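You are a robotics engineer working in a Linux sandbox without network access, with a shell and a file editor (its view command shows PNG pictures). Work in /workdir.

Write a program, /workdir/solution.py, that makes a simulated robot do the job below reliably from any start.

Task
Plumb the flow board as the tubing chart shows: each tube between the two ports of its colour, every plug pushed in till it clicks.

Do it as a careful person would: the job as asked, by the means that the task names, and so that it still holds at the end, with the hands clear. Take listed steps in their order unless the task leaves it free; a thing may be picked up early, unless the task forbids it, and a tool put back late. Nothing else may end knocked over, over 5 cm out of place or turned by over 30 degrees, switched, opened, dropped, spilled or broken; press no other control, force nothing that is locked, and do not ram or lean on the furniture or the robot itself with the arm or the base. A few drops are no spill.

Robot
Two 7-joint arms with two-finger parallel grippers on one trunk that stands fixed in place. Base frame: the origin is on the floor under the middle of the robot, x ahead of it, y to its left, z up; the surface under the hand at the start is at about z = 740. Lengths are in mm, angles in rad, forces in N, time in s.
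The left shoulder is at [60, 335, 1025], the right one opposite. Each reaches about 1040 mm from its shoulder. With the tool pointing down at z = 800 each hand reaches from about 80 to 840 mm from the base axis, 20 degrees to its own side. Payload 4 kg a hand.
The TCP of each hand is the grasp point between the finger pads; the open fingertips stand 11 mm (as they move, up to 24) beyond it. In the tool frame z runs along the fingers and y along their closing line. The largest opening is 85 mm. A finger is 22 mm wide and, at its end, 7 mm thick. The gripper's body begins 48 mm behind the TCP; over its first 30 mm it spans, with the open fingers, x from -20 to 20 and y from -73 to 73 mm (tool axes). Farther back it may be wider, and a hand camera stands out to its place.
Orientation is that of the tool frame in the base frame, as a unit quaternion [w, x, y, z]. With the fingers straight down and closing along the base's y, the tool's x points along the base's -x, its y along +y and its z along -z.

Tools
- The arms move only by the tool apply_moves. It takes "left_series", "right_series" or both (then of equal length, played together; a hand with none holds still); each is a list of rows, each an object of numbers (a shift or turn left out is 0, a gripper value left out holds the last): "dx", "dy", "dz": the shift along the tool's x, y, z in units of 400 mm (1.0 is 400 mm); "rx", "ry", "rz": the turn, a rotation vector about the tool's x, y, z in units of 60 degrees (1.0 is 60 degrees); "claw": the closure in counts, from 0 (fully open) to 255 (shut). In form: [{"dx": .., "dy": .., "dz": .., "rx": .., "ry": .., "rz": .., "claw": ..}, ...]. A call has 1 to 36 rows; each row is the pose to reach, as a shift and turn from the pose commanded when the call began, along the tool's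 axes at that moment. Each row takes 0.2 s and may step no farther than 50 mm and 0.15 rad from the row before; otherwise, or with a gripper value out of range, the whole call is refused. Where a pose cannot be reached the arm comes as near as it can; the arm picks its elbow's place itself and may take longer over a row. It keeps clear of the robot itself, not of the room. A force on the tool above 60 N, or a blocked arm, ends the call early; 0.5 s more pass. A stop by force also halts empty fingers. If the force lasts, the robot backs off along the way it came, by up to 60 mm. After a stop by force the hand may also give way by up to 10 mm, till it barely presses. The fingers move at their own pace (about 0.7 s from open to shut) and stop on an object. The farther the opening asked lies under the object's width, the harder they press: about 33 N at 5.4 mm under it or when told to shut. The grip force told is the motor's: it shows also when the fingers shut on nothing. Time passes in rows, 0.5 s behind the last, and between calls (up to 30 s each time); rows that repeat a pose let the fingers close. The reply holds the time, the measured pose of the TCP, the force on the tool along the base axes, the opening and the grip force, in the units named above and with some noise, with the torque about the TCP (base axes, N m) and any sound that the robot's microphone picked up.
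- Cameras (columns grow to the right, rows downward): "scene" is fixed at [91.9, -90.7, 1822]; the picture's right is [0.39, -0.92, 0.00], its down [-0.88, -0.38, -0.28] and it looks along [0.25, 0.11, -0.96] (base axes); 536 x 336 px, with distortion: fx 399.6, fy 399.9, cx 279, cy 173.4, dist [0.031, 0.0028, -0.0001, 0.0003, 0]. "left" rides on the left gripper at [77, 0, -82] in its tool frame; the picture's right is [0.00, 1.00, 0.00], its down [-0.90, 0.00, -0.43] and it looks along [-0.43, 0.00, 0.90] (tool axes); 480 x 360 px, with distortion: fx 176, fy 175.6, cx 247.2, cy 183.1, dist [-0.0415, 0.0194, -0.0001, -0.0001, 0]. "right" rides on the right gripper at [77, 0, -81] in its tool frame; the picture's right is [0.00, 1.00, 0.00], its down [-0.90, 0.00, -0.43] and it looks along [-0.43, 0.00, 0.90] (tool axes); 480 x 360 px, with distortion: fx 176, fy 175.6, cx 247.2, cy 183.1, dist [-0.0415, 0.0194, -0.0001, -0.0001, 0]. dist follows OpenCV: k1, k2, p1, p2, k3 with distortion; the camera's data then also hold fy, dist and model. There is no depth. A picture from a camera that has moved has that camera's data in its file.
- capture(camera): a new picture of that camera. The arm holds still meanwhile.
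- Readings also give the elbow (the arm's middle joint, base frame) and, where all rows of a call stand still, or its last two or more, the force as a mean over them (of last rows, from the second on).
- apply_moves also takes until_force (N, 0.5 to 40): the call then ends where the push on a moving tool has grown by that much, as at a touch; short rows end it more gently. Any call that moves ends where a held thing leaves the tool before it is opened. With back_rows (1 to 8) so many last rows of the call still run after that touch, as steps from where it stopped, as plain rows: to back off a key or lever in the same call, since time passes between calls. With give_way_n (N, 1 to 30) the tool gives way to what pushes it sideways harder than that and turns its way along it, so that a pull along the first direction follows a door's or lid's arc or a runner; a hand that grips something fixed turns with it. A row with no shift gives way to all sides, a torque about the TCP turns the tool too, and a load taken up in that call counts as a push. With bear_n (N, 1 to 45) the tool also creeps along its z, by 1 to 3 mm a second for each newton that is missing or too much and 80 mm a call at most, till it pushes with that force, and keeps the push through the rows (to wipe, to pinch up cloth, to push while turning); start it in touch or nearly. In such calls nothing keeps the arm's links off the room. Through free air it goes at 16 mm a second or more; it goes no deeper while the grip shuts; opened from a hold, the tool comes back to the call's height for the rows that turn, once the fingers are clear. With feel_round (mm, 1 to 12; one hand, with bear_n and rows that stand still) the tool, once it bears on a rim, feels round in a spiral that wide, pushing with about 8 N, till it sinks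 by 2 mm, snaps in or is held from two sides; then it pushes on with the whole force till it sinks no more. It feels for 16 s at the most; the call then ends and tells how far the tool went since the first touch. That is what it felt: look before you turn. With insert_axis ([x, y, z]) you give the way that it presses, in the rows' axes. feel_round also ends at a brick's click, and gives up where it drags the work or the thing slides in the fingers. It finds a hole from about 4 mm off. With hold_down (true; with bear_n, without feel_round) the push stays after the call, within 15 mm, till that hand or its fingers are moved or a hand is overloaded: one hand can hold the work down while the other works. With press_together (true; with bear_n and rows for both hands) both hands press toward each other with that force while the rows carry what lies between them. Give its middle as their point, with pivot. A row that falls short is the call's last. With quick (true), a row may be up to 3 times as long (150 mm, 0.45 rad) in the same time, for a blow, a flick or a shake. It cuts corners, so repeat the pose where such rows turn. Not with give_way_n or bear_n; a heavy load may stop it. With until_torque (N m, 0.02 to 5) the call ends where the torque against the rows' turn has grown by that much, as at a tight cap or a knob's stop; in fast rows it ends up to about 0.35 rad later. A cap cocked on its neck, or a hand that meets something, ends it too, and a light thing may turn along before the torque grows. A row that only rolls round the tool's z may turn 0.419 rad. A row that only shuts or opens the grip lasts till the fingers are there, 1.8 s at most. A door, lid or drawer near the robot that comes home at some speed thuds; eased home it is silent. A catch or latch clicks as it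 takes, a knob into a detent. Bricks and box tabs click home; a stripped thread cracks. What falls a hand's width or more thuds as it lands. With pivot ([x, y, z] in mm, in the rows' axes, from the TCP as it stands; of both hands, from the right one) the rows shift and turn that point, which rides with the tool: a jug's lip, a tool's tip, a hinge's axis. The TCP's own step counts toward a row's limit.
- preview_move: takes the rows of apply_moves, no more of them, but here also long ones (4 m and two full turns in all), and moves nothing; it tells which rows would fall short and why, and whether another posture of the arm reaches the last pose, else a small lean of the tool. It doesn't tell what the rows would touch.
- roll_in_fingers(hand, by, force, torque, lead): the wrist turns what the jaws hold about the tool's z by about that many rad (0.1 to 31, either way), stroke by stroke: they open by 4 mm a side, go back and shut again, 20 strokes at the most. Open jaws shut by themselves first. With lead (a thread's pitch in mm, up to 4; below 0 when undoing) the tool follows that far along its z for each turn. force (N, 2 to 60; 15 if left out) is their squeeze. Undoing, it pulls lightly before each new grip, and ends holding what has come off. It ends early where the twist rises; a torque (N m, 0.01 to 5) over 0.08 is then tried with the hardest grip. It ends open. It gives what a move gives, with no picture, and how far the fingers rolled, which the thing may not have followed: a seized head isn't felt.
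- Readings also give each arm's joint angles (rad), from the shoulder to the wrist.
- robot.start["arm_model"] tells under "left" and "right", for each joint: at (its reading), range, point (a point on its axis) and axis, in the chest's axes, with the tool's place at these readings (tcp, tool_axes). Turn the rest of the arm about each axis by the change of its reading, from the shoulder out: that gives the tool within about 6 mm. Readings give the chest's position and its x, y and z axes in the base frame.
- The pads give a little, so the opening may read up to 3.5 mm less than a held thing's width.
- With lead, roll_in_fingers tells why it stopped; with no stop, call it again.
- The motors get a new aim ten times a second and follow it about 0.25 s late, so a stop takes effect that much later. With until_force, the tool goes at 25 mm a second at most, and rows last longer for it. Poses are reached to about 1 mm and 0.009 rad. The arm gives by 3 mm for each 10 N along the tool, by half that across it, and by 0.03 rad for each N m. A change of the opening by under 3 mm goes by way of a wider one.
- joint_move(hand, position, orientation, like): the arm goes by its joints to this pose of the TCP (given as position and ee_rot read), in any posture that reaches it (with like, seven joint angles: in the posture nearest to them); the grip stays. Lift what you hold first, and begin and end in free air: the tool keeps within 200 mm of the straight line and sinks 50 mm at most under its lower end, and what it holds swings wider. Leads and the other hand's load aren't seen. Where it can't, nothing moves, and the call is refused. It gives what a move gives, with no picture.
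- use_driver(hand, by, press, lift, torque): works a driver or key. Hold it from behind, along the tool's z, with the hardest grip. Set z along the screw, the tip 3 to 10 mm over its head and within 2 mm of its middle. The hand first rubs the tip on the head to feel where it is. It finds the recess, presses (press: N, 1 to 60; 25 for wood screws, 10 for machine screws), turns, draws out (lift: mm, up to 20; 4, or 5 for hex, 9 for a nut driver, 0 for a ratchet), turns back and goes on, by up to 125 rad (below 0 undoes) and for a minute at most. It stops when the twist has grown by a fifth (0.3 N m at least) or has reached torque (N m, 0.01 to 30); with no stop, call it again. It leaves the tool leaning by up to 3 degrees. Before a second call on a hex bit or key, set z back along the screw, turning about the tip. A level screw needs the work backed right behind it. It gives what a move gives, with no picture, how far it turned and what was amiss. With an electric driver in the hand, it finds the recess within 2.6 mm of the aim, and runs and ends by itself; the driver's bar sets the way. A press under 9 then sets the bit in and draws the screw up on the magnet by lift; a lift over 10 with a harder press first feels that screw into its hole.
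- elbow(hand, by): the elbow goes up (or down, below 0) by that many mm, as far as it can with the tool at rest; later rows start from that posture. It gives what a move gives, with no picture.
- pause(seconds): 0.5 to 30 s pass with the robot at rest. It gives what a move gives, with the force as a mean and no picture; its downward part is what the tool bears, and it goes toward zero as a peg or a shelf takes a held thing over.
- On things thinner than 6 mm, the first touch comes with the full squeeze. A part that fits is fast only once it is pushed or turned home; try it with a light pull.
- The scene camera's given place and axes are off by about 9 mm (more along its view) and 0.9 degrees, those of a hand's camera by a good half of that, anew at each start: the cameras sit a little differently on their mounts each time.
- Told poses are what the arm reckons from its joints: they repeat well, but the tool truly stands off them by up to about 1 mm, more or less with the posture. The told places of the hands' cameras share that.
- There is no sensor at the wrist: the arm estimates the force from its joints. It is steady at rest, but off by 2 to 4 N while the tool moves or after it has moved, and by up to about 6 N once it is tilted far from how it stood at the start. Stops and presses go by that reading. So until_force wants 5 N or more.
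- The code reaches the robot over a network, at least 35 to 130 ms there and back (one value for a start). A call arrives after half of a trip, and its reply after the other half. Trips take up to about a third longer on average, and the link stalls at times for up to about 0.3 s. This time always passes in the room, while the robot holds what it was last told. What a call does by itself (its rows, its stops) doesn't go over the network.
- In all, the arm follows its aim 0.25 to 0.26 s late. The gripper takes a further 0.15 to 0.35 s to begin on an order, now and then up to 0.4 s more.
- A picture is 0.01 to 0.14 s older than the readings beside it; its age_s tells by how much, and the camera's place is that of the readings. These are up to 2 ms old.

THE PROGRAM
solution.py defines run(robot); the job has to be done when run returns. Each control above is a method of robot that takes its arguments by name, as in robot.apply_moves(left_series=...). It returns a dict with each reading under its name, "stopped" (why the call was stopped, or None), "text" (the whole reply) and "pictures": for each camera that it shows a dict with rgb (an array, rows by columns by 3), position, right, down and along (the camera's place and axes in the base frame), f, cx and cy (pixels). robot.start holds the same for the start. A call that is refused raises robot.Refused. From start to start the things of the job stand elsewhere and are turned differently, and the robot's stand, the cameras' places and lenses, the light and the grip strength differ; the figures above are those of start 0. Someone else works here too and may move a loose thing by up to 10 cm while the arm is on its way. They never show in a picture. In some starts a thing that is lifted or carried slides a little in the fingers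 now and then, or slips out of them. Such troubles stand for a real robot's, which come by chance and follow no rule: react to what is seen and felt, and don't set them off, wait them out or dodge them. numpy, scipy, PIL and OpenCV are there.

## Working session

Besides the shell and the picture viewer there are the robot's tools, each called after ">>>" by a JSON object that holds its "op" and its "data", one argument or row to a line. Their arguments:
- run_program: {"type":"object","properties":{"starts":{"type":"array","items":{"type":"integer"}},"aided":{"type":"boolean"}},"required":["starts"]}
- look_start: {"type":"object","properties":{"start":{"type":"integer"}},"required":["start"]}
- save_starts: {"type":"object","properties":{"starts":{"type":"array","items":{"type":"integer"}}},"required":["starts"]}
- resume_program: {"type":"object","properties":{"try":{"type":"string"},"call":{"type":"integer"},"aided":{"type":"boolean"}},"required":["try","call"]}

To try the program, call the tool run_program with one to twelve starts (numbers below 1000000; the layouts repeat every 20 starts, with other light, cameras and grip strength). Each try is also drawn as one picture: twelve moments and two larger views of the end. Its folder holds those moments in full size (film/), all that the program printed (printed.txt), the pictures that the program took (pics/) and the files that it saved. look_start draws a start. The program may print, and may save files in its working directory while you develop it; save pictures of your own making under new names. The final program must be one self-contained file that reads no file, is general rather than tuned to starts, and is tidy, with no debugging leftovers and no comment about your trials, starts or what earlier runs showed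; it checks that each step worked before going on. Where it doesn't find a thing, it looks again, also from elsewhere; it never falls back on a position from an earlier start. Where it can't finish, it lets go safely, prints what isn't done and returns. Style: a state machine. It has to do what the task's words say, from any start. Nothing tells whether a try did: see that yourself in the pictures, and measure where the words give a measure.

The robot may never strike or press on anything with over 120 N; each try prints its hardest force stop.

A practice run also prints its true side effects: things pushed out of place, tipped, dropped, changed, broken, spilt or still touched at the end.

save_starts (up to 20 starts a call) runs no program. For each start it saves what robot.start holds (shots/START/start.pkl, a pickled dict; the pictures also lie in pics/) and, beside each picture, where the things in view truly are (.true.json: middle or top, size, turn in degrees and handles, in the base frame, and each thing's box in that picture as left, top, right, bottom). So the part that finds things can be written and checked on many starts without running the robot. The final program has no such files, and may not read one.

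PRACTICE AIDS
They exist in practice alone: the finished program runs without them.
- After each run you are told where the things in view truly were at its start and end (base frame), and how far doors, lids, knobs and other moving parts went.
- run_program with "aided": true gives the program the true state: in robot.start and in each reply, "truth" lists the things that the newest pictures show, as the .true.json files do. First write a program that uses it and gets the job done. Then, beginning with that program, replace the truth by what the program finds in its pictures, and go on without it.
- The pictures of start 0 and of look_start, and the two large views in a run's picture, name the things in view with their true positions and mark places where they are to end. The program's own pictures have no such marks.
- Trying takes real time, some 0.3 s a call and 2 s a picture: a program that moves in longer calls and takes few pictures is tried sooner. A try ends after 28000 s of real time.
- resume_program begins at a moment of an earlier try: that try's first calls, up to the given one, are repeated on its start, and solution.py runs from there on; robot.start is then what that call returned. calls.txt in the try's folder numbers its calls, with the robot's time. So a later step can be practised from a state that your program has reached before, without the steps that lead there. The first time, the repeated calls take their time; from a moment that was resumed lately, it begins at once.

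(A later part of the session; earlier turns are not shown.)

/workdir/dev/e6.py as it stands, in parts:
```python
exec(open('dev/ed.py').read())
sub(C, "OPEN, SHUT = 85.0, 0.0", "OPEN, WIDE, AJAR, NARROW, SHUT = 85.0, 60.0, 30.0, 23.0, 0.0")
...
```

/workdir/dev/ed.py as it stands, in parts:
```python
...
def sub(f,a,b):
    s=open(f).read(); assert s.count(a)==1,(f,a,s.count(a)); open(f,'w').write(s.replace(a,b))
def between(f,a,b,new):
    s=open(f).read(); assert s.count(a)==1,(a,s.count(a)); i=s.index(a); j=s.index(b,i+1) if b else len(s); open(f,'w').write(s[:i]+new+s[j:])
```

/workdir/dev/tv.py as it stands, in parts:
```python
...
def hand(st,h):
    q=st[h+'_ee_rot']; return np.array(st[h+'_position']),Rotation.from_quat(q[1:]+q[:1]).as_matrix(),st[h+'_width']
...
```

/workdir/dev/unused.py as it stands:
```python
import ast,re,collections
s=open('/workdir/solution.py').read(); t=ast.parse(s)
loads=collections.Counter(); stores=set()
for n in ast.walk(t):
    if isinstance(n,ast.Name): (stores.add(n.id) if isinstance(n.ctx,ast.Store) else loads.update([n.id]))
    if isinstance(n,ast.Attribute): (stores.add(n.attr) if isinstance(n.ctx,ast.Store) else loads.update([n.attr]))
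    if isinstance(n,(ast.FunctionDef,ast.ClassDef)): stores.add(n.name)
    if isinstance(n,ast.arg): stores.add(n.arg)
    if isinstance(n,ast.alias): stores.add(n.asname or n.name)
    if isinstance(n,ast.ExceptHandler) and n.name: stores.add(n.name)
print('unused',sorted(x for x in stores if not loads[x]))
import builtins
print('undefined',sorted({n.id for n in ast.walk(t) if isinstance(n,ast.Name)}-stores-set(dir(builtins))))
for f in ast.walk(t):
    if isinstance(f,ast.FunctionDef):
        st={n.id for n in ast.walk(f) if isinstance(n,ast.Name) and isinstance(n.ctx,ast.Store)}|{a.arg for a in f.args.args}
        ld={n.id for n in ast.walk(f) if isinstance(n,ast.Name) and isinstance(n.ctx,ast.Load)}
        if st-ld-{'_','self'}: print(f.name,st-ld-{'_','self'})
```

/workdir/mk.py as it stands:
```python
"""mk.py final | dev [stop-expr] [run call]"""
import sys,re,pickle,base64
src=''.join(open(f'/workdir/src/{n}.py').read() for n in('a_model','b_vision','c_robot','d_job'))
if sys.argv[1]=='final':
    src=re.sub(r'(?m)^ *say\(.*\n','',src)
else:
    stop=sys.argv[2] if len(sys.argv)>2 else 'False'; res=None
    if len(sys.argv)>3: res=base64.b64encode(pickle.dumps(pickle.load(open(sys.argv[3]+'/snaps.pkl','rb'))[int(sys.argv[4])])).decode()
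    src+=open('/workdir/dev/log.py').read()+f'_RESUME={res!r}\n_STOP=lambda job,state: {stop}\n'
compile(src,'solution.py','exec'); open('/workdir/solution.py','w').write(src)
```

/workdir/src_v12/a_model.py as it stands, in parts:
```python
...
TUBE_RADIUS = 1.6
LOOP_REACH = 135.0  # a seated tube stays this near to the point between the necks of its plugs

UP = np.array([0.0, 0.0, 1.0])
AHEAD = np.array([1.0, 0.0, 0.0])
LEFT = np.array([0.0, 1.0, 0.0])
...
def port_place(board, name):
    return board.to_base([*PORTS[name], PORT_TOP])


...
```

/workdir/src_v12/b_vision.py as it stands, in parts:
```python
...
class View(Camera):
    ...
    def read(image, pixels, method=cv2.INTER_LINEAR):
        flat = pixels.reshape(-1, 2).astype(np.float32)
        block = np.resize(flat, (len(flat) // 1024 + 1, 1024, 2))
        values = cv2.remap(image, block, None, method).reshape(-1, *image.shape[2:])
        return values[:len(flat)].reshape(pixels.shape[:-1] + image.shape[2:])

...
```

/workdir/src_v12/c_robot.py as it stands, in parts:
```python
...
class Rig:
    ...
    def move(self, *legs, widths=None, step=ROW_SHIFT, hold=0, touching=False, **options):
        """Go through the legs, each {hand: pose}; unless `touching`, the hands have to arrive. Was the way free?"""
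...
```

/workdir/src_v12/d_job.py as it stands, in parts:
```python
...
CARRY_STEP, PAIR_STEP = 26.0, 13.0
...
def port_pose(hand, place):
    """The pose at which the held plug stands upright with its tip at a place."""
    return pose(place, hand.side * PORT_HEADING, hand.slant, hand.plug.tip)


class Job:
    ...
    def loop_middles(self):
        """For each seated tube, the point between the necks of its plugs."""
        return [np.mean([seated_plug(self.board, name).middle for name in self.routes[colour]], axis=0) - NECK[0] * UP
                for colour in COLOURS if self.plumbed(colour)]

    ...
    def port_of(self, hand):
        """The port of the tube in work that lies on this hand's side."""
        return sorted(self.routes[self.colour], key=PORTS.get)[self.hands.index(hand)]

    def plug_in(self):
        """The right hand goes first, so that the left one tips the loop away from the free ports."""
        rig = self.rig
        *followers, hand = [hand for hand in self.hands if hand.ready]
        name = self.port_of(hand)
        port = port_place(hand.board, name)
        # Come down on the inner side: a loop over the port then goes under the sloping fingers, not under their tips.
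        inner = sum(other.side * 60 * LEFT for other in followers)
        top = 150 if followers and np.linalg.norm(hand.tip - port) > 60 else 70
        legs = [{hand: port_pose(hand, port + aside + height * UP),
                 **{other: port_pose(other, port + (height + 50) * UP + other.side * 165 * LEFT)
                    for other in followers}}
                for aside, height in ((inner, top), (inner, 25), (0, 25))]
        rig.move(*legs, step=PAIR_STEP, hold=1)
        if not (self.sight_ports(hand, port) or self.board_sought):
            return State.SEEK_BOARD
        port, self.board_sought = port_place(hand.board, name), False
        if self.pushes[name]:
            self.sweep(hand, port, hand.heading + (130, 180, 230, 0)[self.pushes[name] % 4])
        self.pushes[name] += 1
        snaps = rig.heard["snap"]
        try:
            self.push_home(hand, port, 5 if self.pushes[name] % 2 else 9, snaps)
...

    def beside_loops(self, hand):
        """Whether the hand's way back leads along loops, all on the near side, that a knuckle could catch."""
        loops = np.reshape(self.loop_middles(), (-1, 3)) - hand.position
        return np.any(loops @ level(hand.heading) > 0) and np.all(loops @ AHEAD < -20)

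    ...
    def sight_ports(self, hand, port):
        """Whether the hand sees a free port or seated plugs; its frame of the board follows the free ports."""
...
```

View /workdir/v/a.png

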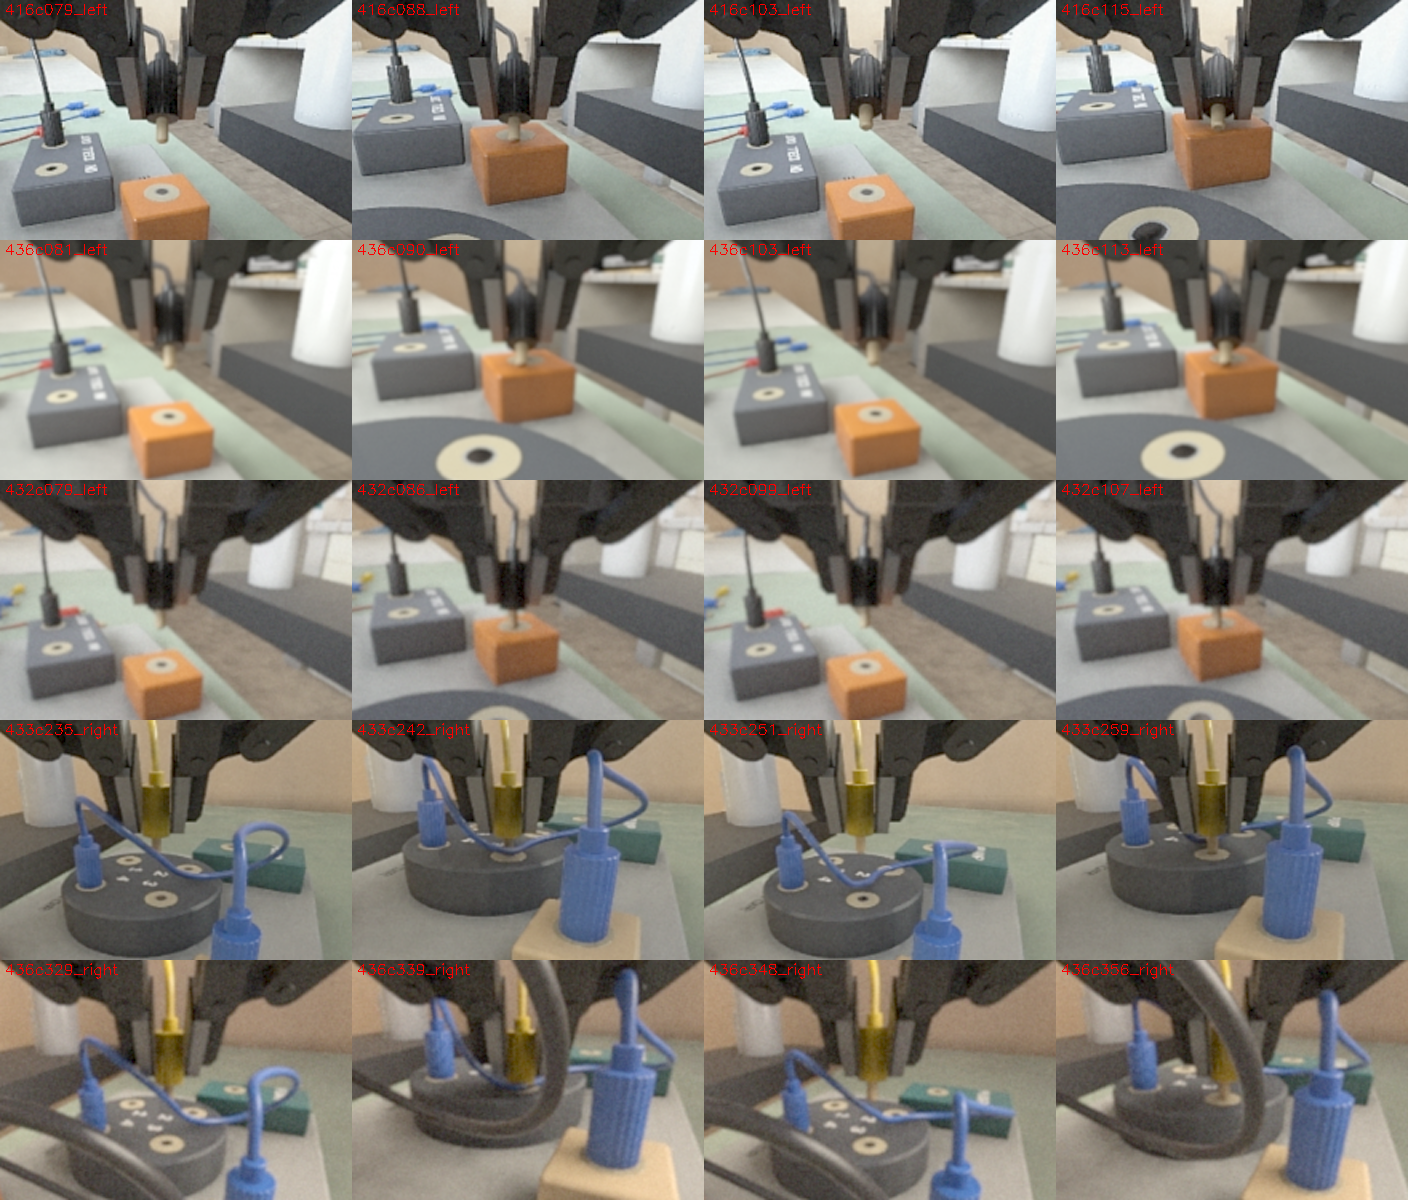

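```bash
cd /workdir && for r in 030 031 033 035 036 044 048 058 059 061; do echo "$r: $(cat runs/${r}_*/printed.txt | grep -o "port '.*" | sort | uniq -c | sed 's/  */ /g' | tr '\n' ';')"; done; cat > /tmp/e.py <<'E'
exec(open('dev/ed.py').read())
between(D,'''        *followers, hand = [hand for hand in self.hands if hand.ready]''','''        if not (self.sight_ports(''','''        hand = [hand for hand in self.hands if hand.ready][-1]
        name = self.port_of(hand)
        port = port_place(hand.board, name)
        self.come_down(hand, port)
''')
sub(D,'''    def beside_loops(self, hand):''','''    def come_down(self, hand, port):
        """Bring the held plug to just above a port; a hand with the tube's other end follows."""
        followers = [other for other in self.hands if other.ready and other is not hand]
        top = 150 if followers and np.linalg.norm(hand.tip - port) > 60 else 70
        way = [(0, top), (0, 25)]
        if any(np.linalg.norm((middle - LOOP_LEAN * AHEAD - port)[:2]) < 40 for middle in self.loop_middles()):
            # From beyond the port, the loop that leans over it goes under the sloping fingers, not under their tips.
            way = [(60, top), (60, 25), (0, 25)]
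        self.rig.move(*({hand: port_pose(hand, port + height * UP - hand.side * beyond * LEFT),
                         **{other: port_pose(other, port + (height + 50) * UP + other.side * 165 * LEFT)
                            for other in followers}}
                        for beyond, height in way), step=PAIR_STEP, hold=1)

    def beside_loops(self, hand):''')
sub(A,'''LOOP_REACH = 135.0  # a seated tube stays this near to the point between the necks of its plugs
''','''LOOP_REACH = 135.0  # a seated tube stays this near to the point between the necks of its plugs
LOOP_LEAN = 45.0  # and the hands leave it leaning toward the robot by about this much
''')
E
python /tmp/e.py; grep -n "def plug_in" -A28 src/d_job.py; python mk.py dev "False"
```

```text
030:  1 port 'cell in'; 2 port 'injector 1';
031:  2 port 'cell in'; 1 port 'column out'; 2 port 'injector 1'; 2 port 'injector 3'; 2 port 'waste';
033:  1 port 'cell out'; 1 port 'column out'; 2 port 'waste';
035:  1 port 'cell in'; 2 port 'injector 1'; 2 port 'waste';
036:  2 port 'column in'; 3 port 'injector 1';
044:  4 port 'injector 1'; 2 port 'pump';
048:  3 port 'injector 1'; 2 port 'waste';
058:  2 port 'injector 1';
059:  9 port 'injector 1'; 2 port 'waste';
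061:  2 port 'injector 3'; 4 port 'waste';
446:    def plug_in(self):
447-        """The right hand goes first, so that the left one tips the loop away from the free ports."""
448-        rig = self.rig
449-        hand = [hand for hand in self.hands if hand.ready][-1]
450-        name = self.port_of(hand)
451-        port = port_place(hand.board, name)
452-        self.come_down(hand, port)
453-        if not (self.sight_ports(hand, port) or self.board_sought):
454-            return State.SEEK_BOARD
455-        port, self.board_sought = port_place(hand.board, name), False
456-        if self.pushes[name]:
457-            self.sweep(hand, port, hand.heading + (130, 180, 230, 0)[self.pushes[name] % 4])
458-        self.pushes[name] += 1
459-        snaps = rig.heard["snap"]
460-        try:
461-            self.push_home(hand, port, 5 if self.pushes[name] % 2 else 9, snaps)
462-        finally:
463-            if rig.heard["snap"] > snaps:
464-                self.seated.add(name)
465-        if name not in self.seated:
466-            rig.nudge(hand, 40 * UP, step=10)
467-            hand.ready = self.pushes[name] % 2 == 1
468-            raise Setback(f"the plug didn't click in the port '{name}'")
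469-        self.withdraw(hand, swerve=self.beside_loops(hand))
470-        return self.next_for_tube()
471-
472-    def come_down(self, hand, port):
473-        """Bring the held plug to just above a port; a hand with the tube's other end follows."""
474-        followers = [other for other in self.hands if other.ready and other is not hand]
```

>>> {"op": "run_program", "data": {
  "starts": [425,426,427,428,438,439,440,441,452,453,455,456]
}}

```text
start 425: the program ran to its end; ended at 676 s after 386 calls; force stops 0; side effects: none; picture: runs/062_start425/film.png
truly, at the start (base frame, mm): red tube middle [510.0, -291.0, 743.0]; red tube plug middle [439.0, -224.0, 747.0], turned 64.0 degrees; red tube plug middle [413.0, -284.0, 747.0], turned 65.0 degrees; yellow tube middle [635.0, -298.0, 744.0]; yellow tube plug middle [648.0, -140.0, 747.0], turned -8.0 degrees; yellow tube plug middle [624.0, -455.0, 747.0], turned -107.0 degrees; blue tube middle [634.0, -349.0, 743.0]; blue tube plug middle [538.0, -320.0, 747.0], turned 92.0 degrees; blue tube plug middle [546.0, -391.0, 747.0], turned 93.0 degrees; green tube middle [563.0, 444.0, 743.0]; green tube plug middle [466.0, 430.0, 747.0], turned 116.0 degrees; green tube plug middle [497.0, 372.0, 747.0], turned 116.0 degrees; black tube middle [615.0, 306.0, 743.0]; black tube plug middle [517.0, 297.0, 747.0], turned 113.0 degrees; black tube plug middle [545.0, 237.0, 747.0], turned 113.0 degrees; flow board middle [486.0, 8.0, 762.0], turned -87.0 degrees
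truly, at the end (base frame, mm): red tube middle [495.0, 119.0, 880.0]; red tube plug middle [509.0, 150.0, 796.0], turned 87.0 degrees; red tube plug middle [449.0, 84.0, 796.0], turned -68.0 degrees; yellow tube middle [461.0, 47.0, 823.0]; yellow tube plug middle [495.0, 86.0, 795.0], turned 78.0 degrees; yellow tube plug middle [498.0, 40.0, 795.0], turned -73.0 degrees; blue tube middle [518.0, 46.0, 803.0]; blue tube plug middle [451.0, 37.0, 795.0], turned 90.0 degrees; blue tube plug middle [547.0, -9.0, 796.0], turned -20.0 degrees; green tube middle [479.0, -148.0, 819.0]; green tube plug middle [552.0, -134.0, 795.0], turned -52.0 degrees; green tube plug middle [474.0, -77.0, 795.0], turned 71.0 degrees; black tube middle [478.0, -61.0, 801.0]; black tube plug middle [420.0, -35.0, 795.0], turned 20.0 degrees; black tube plug middle [477.0, -122.0, 795.0], turned -89.0 degrees; flow board middle [486.0, 8.0, 762.0], turned -87.0 degrees
plug_in (red): the plug didn't click in the port 'injector 1'
All tubes are plumbed as the chart shows.

start 426: the program ran to its end; ended at 601 s after 342 calls; force stops 0; side effects: none; picture: runs/062_start426/film.png
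truly, at the start (base frame, mm): red tube middle [406.0, -252.0, 743.0]; red tube plug middle [313.0, -221.0, 747.0], turned 89.0 degrees; red tube plug middle [314.0, -287.0, 747.0], turned 88.0 degrees; yellow tube middle [580.0, -179.0, 743.0]; yellow tube plug middle [548.0, -24.0, 747.0], turned 8.0 degrees; yellow tube plug middle [611.0, -333.0, 747.0], turned -172.0 degrees; blue tube middle [466.0, -331.0, 743.0]; blue tube plug middle [407.0, -253.0, 747.0], turned 144.0 degrees; blue tube plug middle [371.0, -309.0, 747.0], turned 54.0 degrees; green tube middle [385.0, 357.0, 743.0]; green tube plug middle [289.0, 375.0, 747.0], turned 97.0 degrees; green tube plug middle [299.0, 310.0, 747.0], turned 97.0 degrees; black tube middle [502.0, 276.0, 743.0]; black tube plug middle [404.0, 273.0, 747.0], turned 110.0 degrees; black tube plug middle [428.0, 212.0, 747.0], turned 110.0 degrees; flow board middle [371.0, -7.0, 762.0], turned -93.0 degrees
truly, at the end (base frame, mm): red tube middle [378.0, 119.0, 880.0]; red tube plug middle [409.0, 131.0, 795.0], turned 91.0 degrees; red tube plug middle [343.0, 72.0, 795.0], turned -71.0 degrees; yellow tube middle [362.0, 31.0, 822.0]; yellow tube plug middle [389.0, 69.0, 795.0], turned 83.0 degrees; yellow tube plug middle [386.0, 23.0, 795.0], turned -71.0 degrees; blue tube middle [412.0, 34.0, 807.0]; blue tube plug middle [340.0, 25.0, 795.0], turned 90.0 degrees; blue tube plug middle [430.0, -31.0, 795.0], turned -72.0 degrees; green tube middle [381.0, -152.0, 875.0]; green tube plug middle [351.0, -91.0, 796.0], turned 70.0 degrees; green tube plug middle [422.0, -156.0, 795.0], turned -91.0 degrees; black tube middle [334.0, -101.0, 878.0]; black tube plug middle [301.0, -43.0, 795.0], turned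 71.0 degrees; black tube plug middle [349.0, -136.0, 795.0], turned -74.0 degrees; tubing chart middle [710.0, 78.0, 873.0], turned -101.0 degrees
All tubes are plumbed as the chart shows.

start 427: the program ran to its end; ended at 556 s after 328 calls; force stops 0; side effects: none; picture: runs/062_start427/film.png
truly, at the start (base frame, mm): red tube middle [559.0, -226.0, 744.0]; red tube plug middle [463.0, -247.0, 747.0], turned 121.0 degrees; red tube plug middle [498.0, -303.0, 747.0], turned 125.0 degrees; yellow tube middle [591.0, -293.0, 743.0]; yellow tube plug middle [575.0, -136.0, 747.0], turned 93.0 degrees; yellow tube plug middle [607.0, -450.0, 747.0], turned -177.0 degrees; blue tube middle [489.0, -343.0, 742.0]; blue tube plug middle [391.0, -315.0, 747.0], turned 98.0 degrees; blue tube plug middle [404.0, -380.0, 747.0], turned 99.0 degrees; green tube middle [534.0, 354.0, 743.0]; green tube plug middle [446.0, 397.0, 747.0], turned 81.0 degrees; green tube plug middle [439.0, 332.0, 747.0], turned 82.0 degrees; black tube middle [438.0, 223.0, 743.0]; black tube plug middle [362.0, 285.0, 747.0], turned 69.0 degrees; black tube plug middle [341.0, 222.0, 747.0], turned 69.0 degrees; flow board middle [429.0, 0.0, 762.0], turned -95.0 degrees
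truly, at the end (base frame, mm): red tube middle [401.0, 146.0, 828.0]; red tube plug middle [471.0, 136.0, 795.0], turned -132.0 degrees; red tube plug middle [403.0, 80.0, 796.0], turned 111.0 degrees; yellow tube middle [416.0, 56.0, 831.0]; yellow tube plug middle [449.0, 75.0, 795.0], turned 88.0 degrees; yellow tube plug middle [445.0, 29.0, 795.0], turned -82.0 degrees; blue tube middle [467.0, 36.0, 807.0]; blue tube plug middle [399.0, 33.0, 795.0], turned 69.0 degrees; blue tube plug middle [487.0, -26.0, 795.0], turned -70.0 degrees; green tube middle [432.0, -146.0, 874.0]; green tube plug middle [407.0, -83.0, 795.0], turned 70.0 degrees; green tube plug middle [476.0, -150.0, 795.0], turned -93.0 degrees; black tube middle [373.0, -101.0, 878.0]; black tube plug middle [358.0, -34.0, 795.0], turned 71.0 degrees; black tube plug middle [402.0, -128.0, 795.0], turned -94.0 degrees; flow board middle [429.0, 0.0, 762.0], turned -95.0 degrees
All tubes are plumbed as the chart shows.

start 428: the program ran to its end; ended at 680 s after 393 calls; force stops 0; side effects: none; picture: runs/062_start428/film.png
truly, at the start (base frame, mm): red tube middle [422.0, -266.0, 743.0]; red tube plug middle [336.0, -219.0, 747.0], turned 79.0 degrees; red tube plug middle [327.0, -284.0, 747.0], turned 78.0 degrees; yellow tube middle [490.0, -226.0, 744.0]; yellow tube plug middle [459.0, -71.0, 747.0], turned 9.0 degrees; yellow tube plug middle [522.0, -381.0, 747.0], turned -86.0 degrees; blue tube middle [502.0, -326.0, 743.0]; blue tube plug middle [413.0, -340.0, 747.0], turned 119.0 degrees; blue tube plug middle [423.0, -388.0, 747.0], turned 109.0 degrees; green tube middle [384.0, 368.0, 743.0]; green tube plug middle [314.0, 437.0,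 747.0], turned 63.0 degrees; green tube plug middle [287.0, 377.0, 747.0], turned 63.0 degrees; black tube middle [343.0, 268.0, 743.0]; black tube plug middle [248.0, 291.0, 747.0], turned 94.0 degrees; black tube plug middle [255.0, 226.0, 747.0], turned 94.0 degrees; tubing chart middle [651.0, -28.0, 873.0], turned -80.0 degrees
truly, at the end (base frame, mm): red tube middle [330.0, 137.0, 879.0]; red tube plug middle [364.0, 146.0, 795.0], turned 95.0 degrees; red tube plug middle [300.0, 84.0, 795.0], turned -70.0 degrees; yellow tube middle [303.0, 47.0, 807.0]; yellow tube plug middle [346.0, 83.0, 795.0], turned 72.0 degrees; yellow tube plug middle [346.0, 37.0, 795.0], turned -76.0 degrees; blue tube middle [326.0, 35.0, 805.0]; blue tube plug middle [392.0, -14.0, 795.0], turned 175.0 degrees; blue tube plug middle [300.0, 38.0, 795.0], turned 69.0 degrees; green tube middle [344.0, -141.0, 872.0]; green tube plug middle [316.0, -78.0, 795.0], turned 70.0 degrees; green tube plug middle [390.0, -140.0, 795.0], turned -91.0 degrees; black tube middle [278.0, -101.0, 876.0]; black tube plug middle [263.0, -32.0, 795.0], turned 70.0 degrees; black tube plug middle [315.0, -123.0, 795.0], turned -112.0 degrees; tubing chart middle [651.0, -28.0, 873.0], turned -80.0 degrees
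plug_in (yellow): the plug didn't click in the port 'injector 3'
plug_in (yellow): the plug didn't click in the port 'injector 3'
All tubes are plumbed as the chart shows.

start 438: the program ran to its end; ended at 594 s after 340 calls; force stops 0; side effects: none; picture: runs/062_start438/film.png
truly, at the start (base frame, mm): red tube middle [495.0, -244.0, 745.0]; red tube plug middle [399.0, -225.0, 747.0], turned 98.0 degrees; red tube plug middle [409.0, -291.0, 747.0], turned 100.0 degrees; yellow tube middle [523.0, -237.0, 743.0]; yellow tube plug middle [538.0, -80.0, 747.0], turned -8.0 degrees; yellow tube plug middle [507.0, -394.0, 747.0], turned -6.0 degrees; blue tube middle [454.0, -367.0, 742.0]; blue tube plug middle [362.0, -340.0, 747.0], turned 94.0 degrees; blue tube plug middle [368.0, -405.0, 747.0], turned 95.0 degrees; green tube middle [417.0, 403.0, 743.0]; green tube plug middle [323.0, 430.0, 747.0], turned 91.0 degrees; green tube plug middle [327.0, 364.0, 747.0], turned 91.0 degrees; black tube middle [484.0, 310.0, 743.0]; black tube plug middle [391.0, 280.0, 747.0], turned 125.0 degrees; black tube plug middle [431.0, 227.0, 747.0], turned 126.0 degrees; flow board middle [390.0, 3.0, 762.0], turned -92.0 degrees
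truly, at the end (base frame, mm): red tube middle [427.0, 93.0, 811.0]; red tube plug middle [424.0, 142.0, 795.0], turned 92.0 degrees; red tube plug middle [359.0, 81.0, 796.0], turned -29.0 degrees; yellow tube middle [382.0, 57.0, 828.0]; yellow tube plug middle [406.0, 80.0, 795.0], turned 72.0 degrees; yellow tube plug middle [404.0, 34.0, 795.0], turned -70.0 degrees; blue tube middle [432.0, 41.0, 805.0]; blue tube plug middle [358.0, 35.0, 795.0], turned 67.0 degrees; blue tube plug middle [450.0, -18.0, 796.0], turned -70.0 degrees; green tube middle [403.0, -143.0, 874.0]; green tube plug middle [373.0, -81.0, 795.0], turned 70.0 degrees; green tube plug middle [446.0, -144.0, 795.0], turned -89.0 degrees; black tube middle [343.0, -101.0, 878.0]; black tube plug middle [321.0, -35.0, 796.0], turned 71.0 degrees; black tube plug middle [372.0, -127.0, 795.0], turned -85.0 degrees; flow board middle [390.0, 3.0, 762.0], turned -92.0 degrees
All tubes are plumbed as the chart shows.

start 439: the program ran to its end; ended at 622 s after 352 calls; force stops 0; side effects: none; picture: runs/062_start439/film.png
truly, at the start (base frame, mm): red tube middle [458.0, -204.0, 743.0]; red tube plug middle [365.0, -174.0, 747.0], turned 90.0 degrees; red tube plug middle [367.0, -240.0, 747.0], turned 90.0 degrees; yellow tube middle [604.0, -213.0, 743.0]; yellow tube plug middle [585.0, -56.0, 747.0], turned 4.0 degrees; yellow tube plug middle [623.0, -370.0, 747.0], turned -177.0 degrees; blue tube middle [543.0, -341.0, 743.0]; blue tube plug middle [456.0, -296.0, 747.0], turned 80.0 degrees; blue tube plug middle [447.0, -361.0, 747.0], turned 80.0 degrees; green tube middle [562.0, 393.0, 743.0]; green tube plug middle [496.0, 465.0, 747.0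], turned 60.0 degrees; green tube plug middle [465.0, 407.0, 747.0], turned 60.0 degrees; black tube middle [450.0, 306.0, 743.0]; black tube plug middle [361.0, 344.0, 747.0], turned 85.0 degrees; black tube plug middle [357.0, 278.0, 747.0], turned 85.0 degrees; flow board middle [458.0, 50.0, 762.0], turned -89.0 degrees
truly, at the end (base frame, mm): red tube middle [460.0, 172.0, 881.0]; red tube plug middle [486.0, 191.0, 795.0], turned 88.0 degrees; red tube plug middle [424.0, 127.0, 795.0], turned -71.0 degrees; yellow tube middle [458.0, 58.0, 829.0]; yellow tube plug middle [470.0, 128.0, 796.0], turned 65.0 degrees; yellow tube plug middle [470.0, 81.0, 796.0], turned -65.0 degrees; blue tube middle [494.0, 93.0, 807.0]; blue tube plug middle [424.0, 81.0, 795.0], turned 83.0 degrees; blue tube plug middle [518.0, 31.0, 795.0], turned -70.0 degrees; green tube middle [474.0, -95.0, 873.0]; green tube plug middle [444.0, -34.0, 796.0], turned 71.0 degrees; green tube plug middle [519.0, -94.0, 795.0], turned -92.0 degrees; black tube middle [410.0, -57.0, 878.0]; black tube plug middle [390.0, 10.0, 796.0], turned 72.0 degrees; black tube plug middle [444.0, -80.0, 795.0], turned -94.0 degrees; tubing chart middle [748.0, -77.0, 873.0], turned -101.0 degrees
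All tubes are plumbed as the chart shows.

start 440: the program ran to its end; ended at 598 s after 332 calls; force stops 0; side effects: none; picture: runs/062_start440/film.png
truly, at the start (base frame, mm): red tube middle [447.0, -254.0, 743.0]; red tube plug middle [358.0, -200.0, 747.0], turned 69.0 degrees; red tube plug middle [364.0, -245.0, 747.0], turned 137.0 degrees; yellow tube middle [515.0, -215.0, 743.0]; yellow tube plug middle [484.0, -60.0, 747.0], turned 8.0 degrees; yellow tube plug middle [546.0, -370.0, 747.0], turned -172.0 degrees; blue tube middle [442.0, -314.0, 743.0]; blue tube plug middle [344.0, -321.0, 747.0], turned 111.0 degrees; blue tube plug middle [369.0, -378.0, 747.0], turned 109.0 degrees; green tube middle [370.0, 415.0, 743.0]; green tube plug middle [282.0, 458.0, 747.0], turned 82.0 degrees; green tube plug middle [275.0, 392.0, 747.0], turned 82.0 degrees; black tube middle [392.0, 268.0, 743.0]; black tube plug middle [318.0, 332.0, 747.0], turned 66.0 degrees; black tube plug middle [294.0, 271.0, 747.0], turned 67.0 degrees; tubing chart middle [682.0, 28.0, 873.0], turned -102.0 degrees
truly, at the end (base frame, mm): red tube middle [330.0, 169.0, 880.0]; red tube plug middle [361.0, 181.0, 795.0], turned 96.0 degrees; red tube plug middle [298.0, 118.0, 795.0], turned -69.0 degrees; yellow tube middle [313.0, 91.0, 821.0]; yellow tube plug middle [343.0, 118.0, 798.0], turned 87.0 degrees; yellow tube plug middle [344.0, 71.0, 795.0], turned -69.0 degrees; blue tube middle [366.0, 90.0, 811.0]; blue tube plug middle [298.0, 72.0, 795.0], turned 97.0 degrees; blue tube plug middle [390.0, 20.0, 795.0], turned -70.0 degrees; green tube middle [342.0, -108.0, 871.0]; green tube plug middle [315.0, -44.0,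 795.0], turned 71.0 degrees; green tube plug middle [390.0, -105.0, 795.0], turned -101.0 degrees; black tube middle [280.0, -67.0, 877.0]; black tube plug middle [262.0, 1.0, 795.0], turned 71.0 degrees; black tube plug middle [315.0, -89.0, 795.0], turned -96.0 degrees; flow board middle [330.0, 41.0, 762.0], turned -90.0 degrees
All tubes are plumbed as the chart shows.

start 441: the program ran to its end; ended at 604 s after 340 calls; force stops 0; side effects: none; picture: runs/062_start441/film.png
truly, at the start (base frame, mm): red tube middle [532.0, -277.0, 744.0]; red tube plug middle [441.0, -242.0, 747.0], turned -94.0 degrees; red tube plug middle [439.0, -306.0, 747.0], turned -75.0 degrees; yellow tube middle [577.0, -278.0, 744.0]; yellow tube plug middle [537.0, -125.0, 747.0], turned 15.0 degrees; yellow tube plug middle [610.0, -432.0, 747.0], turned -167.0 degrees; blue tube middle [392.0, -321.0, 742.0]; blue tube plug middle [292.0, -294.0, 747.0], turned 118.0 degrees; blue tube plug middle [328.0, -350.0, 747.0], turned 122.0 degrees; green tube middle [416.0, 403.0, 743.0]; green tube plug middle [323.0, 433.0, 747.0], turned 90.0 degrees; green tube plug middle [326.0, 367.0, 747.0], turned 90.0 degrees; black tube middle [505.0, 244.0, 743.0]; black tube plug middle [414.0, 280.0, 747.0], turned 86.0 degrees; black tube plug middle [412.0, 214.0, 747.0], turned 86.0 degrees; flow board middle [392.0, -3.0, 762.0], turned -89.0 degrees
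truly, at the end (base frame, mm): red tube middle [384.0, 131.0, 878.0]; red tube plug middle [420.0, 138.0, 795.0], turned 104.0 degrees; red tube plug middle [357.0, 74.0, 796.0], turned -70.0 degrees; yellow tube middle [374.0, 50.0, 822.0]; yellow tube plug middle [404.0, 74.0, 795.0], turned 80.0 degrees; yellow tube plug middle [405.0, 28.0, 795.0], turned -71.0 degrees; blue tube middle [425.0, 30.0, 805.0]; blue tube plug middle [358.0, 27.0, 795.0], turned 9.0 degrees; blue tube plug middle [452.0, -22.0, 795.0], turned -71.0 degrees; green tube middle [409.0, -151.0, 872.0]; green tube plug middle [378.0, -89.0, 796.0], turned 69.0 degrees; green tube plug middle [455.0, -147.0, 795.0], turned -93.0 degrees; black tube middle [318.0, -111.0, 803.0]; black tube plug middle [379.0, -134.0, 795.0], turned -66.0 degrees; black tube plug middle [325.0, -44.0, 795.0], turned 160.0 degrees; flow board middle [392.0, -3.0, 762.0], turned -89.0 degrees
All tubes are plumbed as the chart shows.

start 452: the program ran to its end; ended at 700 s after 384 calls; force stops 0; side effects: none; picture: runs/062_start452/film.png
truly, at the start (base frame, mm): red tube middle [535.0, -188.0, 743.0]; red tube plug middle [437.0, -179.0, 747.0], turned 103.0 degrees; red tube plug middle [454.0, -243.0, 747.0], turned 103.0 degrees; yellow tube middle [579.0, -250.0, 743.0]; yellow tube plug middle [627.0, -100.0, 747.0], turned -21.0 degrees; yellow tube plug middle [532.0, -401.0, 747.0], turned 156.0 degrees; blue tube middle [637.0, -306.0, 745.0]; blue tube plug middle [550.0, -267.0, 747.0], turned 84.0 degrees; blue tube plug middle [541.0, -321.0, 748.0], turned 169.0 degrees; green tube middle [640.0, 383.0, 743.0]; green tube plug middle [572.0, 453.0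, 747.0], turned 62.0 degrees; green tube plug middle [543.0, 394.0, 747.0], turned 62.0 degrees; black tube middle [520.0, 263.0, 743.0]; black tube plug middle [448.0, 330.0, 747.0], turned 64.0 degrees; black tube plug middle [422.0, 269.0, 747.0], turned 65.0 degrees; flow board middle [479.0, 36.0, 762.0], turned -87.0 degrees
truly, at the end (base frame, mm): red tube middle [441.0, 175.0, 804.0]; red tube plug middle [442.0, 112.0, 795.0], turned 180.0 degrees; red tube plug middle [502.0, 178.0, 795.0], turned 71.0 degrees; yellow tube middle [466.0, 91.0, 823.0]; yellow tube plug middle [489.0, 114.0, 795.0], turned 75.0 degrees; yellow tube plug middle [491.0, 68.0, 795.0], turned -70.0 degrees; blue tube middle [464.0, 28.0, 800.0]; blue tube plug middle [540.0, 19.0, 795.0], turned -158.0 degrees; blue tube plug middle [445.0, 66.0, 795.0], turned 59.0 degrees; green tube middle [473.0, -122.0, 832.0]; green tube plug middle [546.0, -106.0, 795.0], turned -50.0 degrees; green tube plug middle [469.0, -49.0, 795.0], turned 70.0 degrees; black tube middle [407.0, -91.0, 838.0]; black tube plug middle [413.0, -7.0, 795.0], turned 70.0 degrees; black tube plug middle [471.0, -95.0, 795.0], turned -98.0 degrees; flow board middle [479.0, 36.0, 762.0], turned -87.0 degrees
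pick_up (red): the plug slipped from the right hand
All tubes are plumbed as the chart shows.

start 453: the program ran to its end; ended at 573 s after 323 calls; force stops 0; side effects: none; picture: runs/062_start453/film.png
truly, at the start (base frame, mm): red tube middle [456.0, -226.0, 743.0]; red tube plug middle [360.0, -213.0, 747.0], turned 100.0 degrees; red tube plug middle [373.0, -277.0, 747.0], turned 100.0 degrees; yellow tube middle [531.0, -251.0, 743.0]; yellow tube plug middle [516.0, -94.0, 747.0], turned 2.0 degrees; yellow tube plug middle [545.0, -408.0, 747.0], turned -178.0 degrees; blue tube middle [387.0, -399.0, 743.0]; blue tube plug middle [294.0, -369.0, 747.0], turned 90.0 degrees; blue tube plug middle [296.0, -435.0, 747.0], turned 90.0 degrees; green tube middle [388.0, 348.0, 742.0]; green tube plug middle [302.0, 390.0, 747.0], turned 80.0 degrees; green tube plug middle [292.0, 324.0, 747.0], turned 80.0 degrees; black tube middle [517.0, 313.0, 743.0]; black tube plug middle [420.0, 302.0, 747.0], turned 114.0 degrees; black tube plug middle [449.0, 243.0, 747.0], turned 114.0 degrees; flow board middle [381.0, -6.0, 762.0], turned -93.0 degrees
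truly, at the end (base frame, mm): red tube middle [390.0, 116.0, 881.0]; red tube plug middle [418.0, 132.0, 795.0], turned 88.0 degrees; red tube plug middle [352.0, 72.0, 796.0], turned -71.0 degrees; yellow tube middle [376.0, 33.0, 832.0]; yellow tube plug middle [398.0, 70.0, 795.0], turned 75.0 degrees; yellow tube plug middle [396.0, 24.0, 796.0], turned -70.0 degrees; blue tube middle [423.0, 38.0, 809.0]; blue tube plug middle [350.0, 26.0, 795.0], turned 94.0 degrees; blue tube plug middle [440.0, -29.0, 795.0], turned -70.0 degrees; green tube middle [361.0, -165.0, 837.0]; green tube plug middle [434.0, -154.0, 795.0], turned -44.0 degrees; green tube plug middle [362.0, -90.0, 796.0], turned 70.0 degrees; black tube middle [288.0, -119.0, 825.0]; black tube plug middle [360.0, -135.0, 795.0], turned -57.0 degrees; black tube plug middle [311.0, -43.0, 795.0], turned 71.0 degrees; flow board middle [381.0, -6.0, 762.0], turned -93.0 degrees
All tubes are plumbed as the chart shows.

start 455: the program ran to its end; ended at 610 s after 329 calls; force stops 0; side effects: none; picture: runs/062_start455/film.png
truly, at the start (base frame, mm): red tube middle [397.0, -241.0, 743.0]; red tube plug middle [317.0, -185.0, 747.0], turned 73.0 degrees; red tube plug middle [300.0, -248.0, 747.0], turned 73.0 degrees; yellow tube middle [477.0, -224.0, 743.0]; yellow tube plug middle [469.0, -67.0, 747.0], turned 0.0 degrees; yellow tube plug middle [486.0, -382.0, 747.0], turned 180.0 degrees; blue tube middle [339.0, -398.0, 743.0]; green tube middle [421.0, 352.0, 743.0]; green tube plug middle [361.0, 429.0, 747.0], turned 56.0 degrees; green tube plug middle [326.0, 373.0, 747.0], turned 56.0 degrees; black tube middle [342.0, 295.0, 743.0];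 black tube plug middle [253.0, 335.0, 747.0], turned 83.0 degrees; black tube plug middle [247.0, 270.0, 747.0], turned 83.0 degrees; tubing chart middle [674.0, 48.0, 873.0], turned -104.0 degrees; flow board middle [321.0, 52.0, 762.0], turned -93.0 degrees
truly, at the end (base frame, mm): red tube middle [337.0, 165.0, 880.0]; red tube plug middle [359.0, 190.0, 795.0], turned 84.0 degrees; red tube plug middle [292.0, 131.0, 795.0], turned -69.0 degrees; yellow tube middle [317.0, 94.0, 825.0]; yellow tube plug middle [338.0, 128.0, 795.0], turned 71.0 degrees; yellow tube plug middle [336.0, 82.0, 795.0], turned -69.0 degrees; blue tube middle [301.0, 16.0, 820.0]; blue tube plug middle [380.0, 28.0, 795.0], turned -70.0 degrees; blue tube plug middle [290.0, 84.0, 795.0], turned 49.0 degrees; green tube middle [300.0, -104.0, 848.0]; green tube plug middle [373.0, -96.0, 795.0], turned -49.0 degrees; green tube plug middle [301.0, -33.0, 795.0], turned 70.0 degrees; black tube middle [242.0, -67.0, 855.0]; black tube plug middle [251.0, 15.0, 795.0], turned 70.0 degrees; black tube plug middle [299.0, -78.0, 795.0], turned -107.0 degrees; flow board middle [321.0, 52.0, 762.0], turned -93.0 degrees
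All tubes are plumbed as the chart shows.

start 456: the program ran to its end; ended at 992 s after 568 calls; force stops 0; side effects: none; picture: runs/062_start456/film.png
truly, at the start (base frame, mm): red tube middle [517.0, -344.0, 743.0]; red tube plug middle [420.0, -350.0, 747.0], turned 111.0 degrees; red tube plug middle [446.0, -410.0, 747.0], turned 111.0 degrees; yellow tube middle [620.0, -378.0, 743.0]; yellow tube plug middle [592.0, -223.0, 747.0], turned 7.0 degrees; yellow tube plug middle [648.0, -534.0, 747.0], turned -173.0 degrees; blue tube middle [480.0, -488.0, 743.0]; blue tube plug middle [383.0, -483.0, 747.0], turned 105.0 degrees; blue tube plug middle [402.0, -546.0, 747.0], turned 105.0 degrees; green tube middle [508.0, 294.0, 743.0]; green tube plug middle [411.0, 284.0, 747.0], turned 113.0 degrees; green tube plug middle [439.0, 224.0, 747.0], turned 113.0 degrees; black tube middle [444.0, 95.0, 743.0]; black tube plug middle [387.0, 174.0, 747.0], turned 52.0 degrees; black tube plug middle [350.0, 120.0, 747.0], turned 57.0 degrees; flow board middle [455.0, -110.0, 763.0], turned -93.0 degrees
truly, at the end (base frame, mm): red tube middle [495.0, -18.0, 811.0]; red tube plug middle [491.0, 28.0, 795.0], turned 83.0 degrees; red tube plug middle [425.0, -32.0, 795.0], turned -18.0 degrees; yellow tube middle [449.0, -62.0, 830.0]; yellow tube plug middle [472.0, -34.0, 796.0], turned 76.0 degrees; yellow tube plug middle [469.0, -80.0, 795.0], turned -69.0 degrees; blue tube middle [496.0, -67.0, 806.0]; blue tube plug middle [423.0, -78.0, 795.0], turned 96.0 degrees; blue tube plug middle [514.0, -133.0, 796.0], turned -71.0 degrees; green tube middle [435.0, -269.0, 826.0]; green tube plug middle [508.0,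 -258.0, 795.0], turned -48.0 degrees; green tube plug middle [436.0, -195.0, 796.0], turned 70.0 degrees; black tube middle [381.0, -213.0, 797.0]; black tube plug middle [434.0, -240.0, 795.0], turned -45.0 degrees; black tube plug middle [385.0, -147.0, 795.0], turned -173.0 degrees; flow board middle [455.0, -110.0, 762.0], turned -92.0 degrees
plug_in (black): the plug didn't click in the port 'waste'
plug_in (black): the plug didn't click in the port 'waste'
plug_in (black): the plug didn't click in the port 'waste'
plug_in (black): the plug didn't click in the port 'waste'
All tubes are plumbed as the chart shows.
```

```bash
cd /workdir && cp -r src src_v13 && python mk.py final && cp solution.py final_v13.py && python dev/unused.py; awk 'length>120' solution.py; wc solution.py; ls; ls runs 2>/dev/null | tail -15
```

```text
unused ['_', 'catch', 'check', 'choose_tube', 'find_board', 'finish', 'pick_up', 'plug_in', 'press_again', 'put_down', 'recover', 'run', 'seek_board', 'swap', 'unplug']
undefined []
 1492  8651 72310 solution.py
cand.py
dev
final_v10.py
final_v11.py
final_v12.py
final_v13.py
final_v6.py
final_v7.py
final_v8.py
final_v9.py
lg.sh
mk.py
mont.py
pics
runs
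sec.sh
shots
solution.py
src
src_v1
src_v10
src_v11
src_v12
src_v13
src_v2
src_v3
src_v4
src_v5
src_v6
src_v6b
src_v7
src_v8
src_v9
start0
t.py
t2.py
tl.sh
tr.py
v
061_start436
061_start437
061_start442
062_start425
062_start426
062_start427
062_start428
062_start438
062_start439
062_start440
062_start441
062_start452
062_start453
062_start455
062_start456
```

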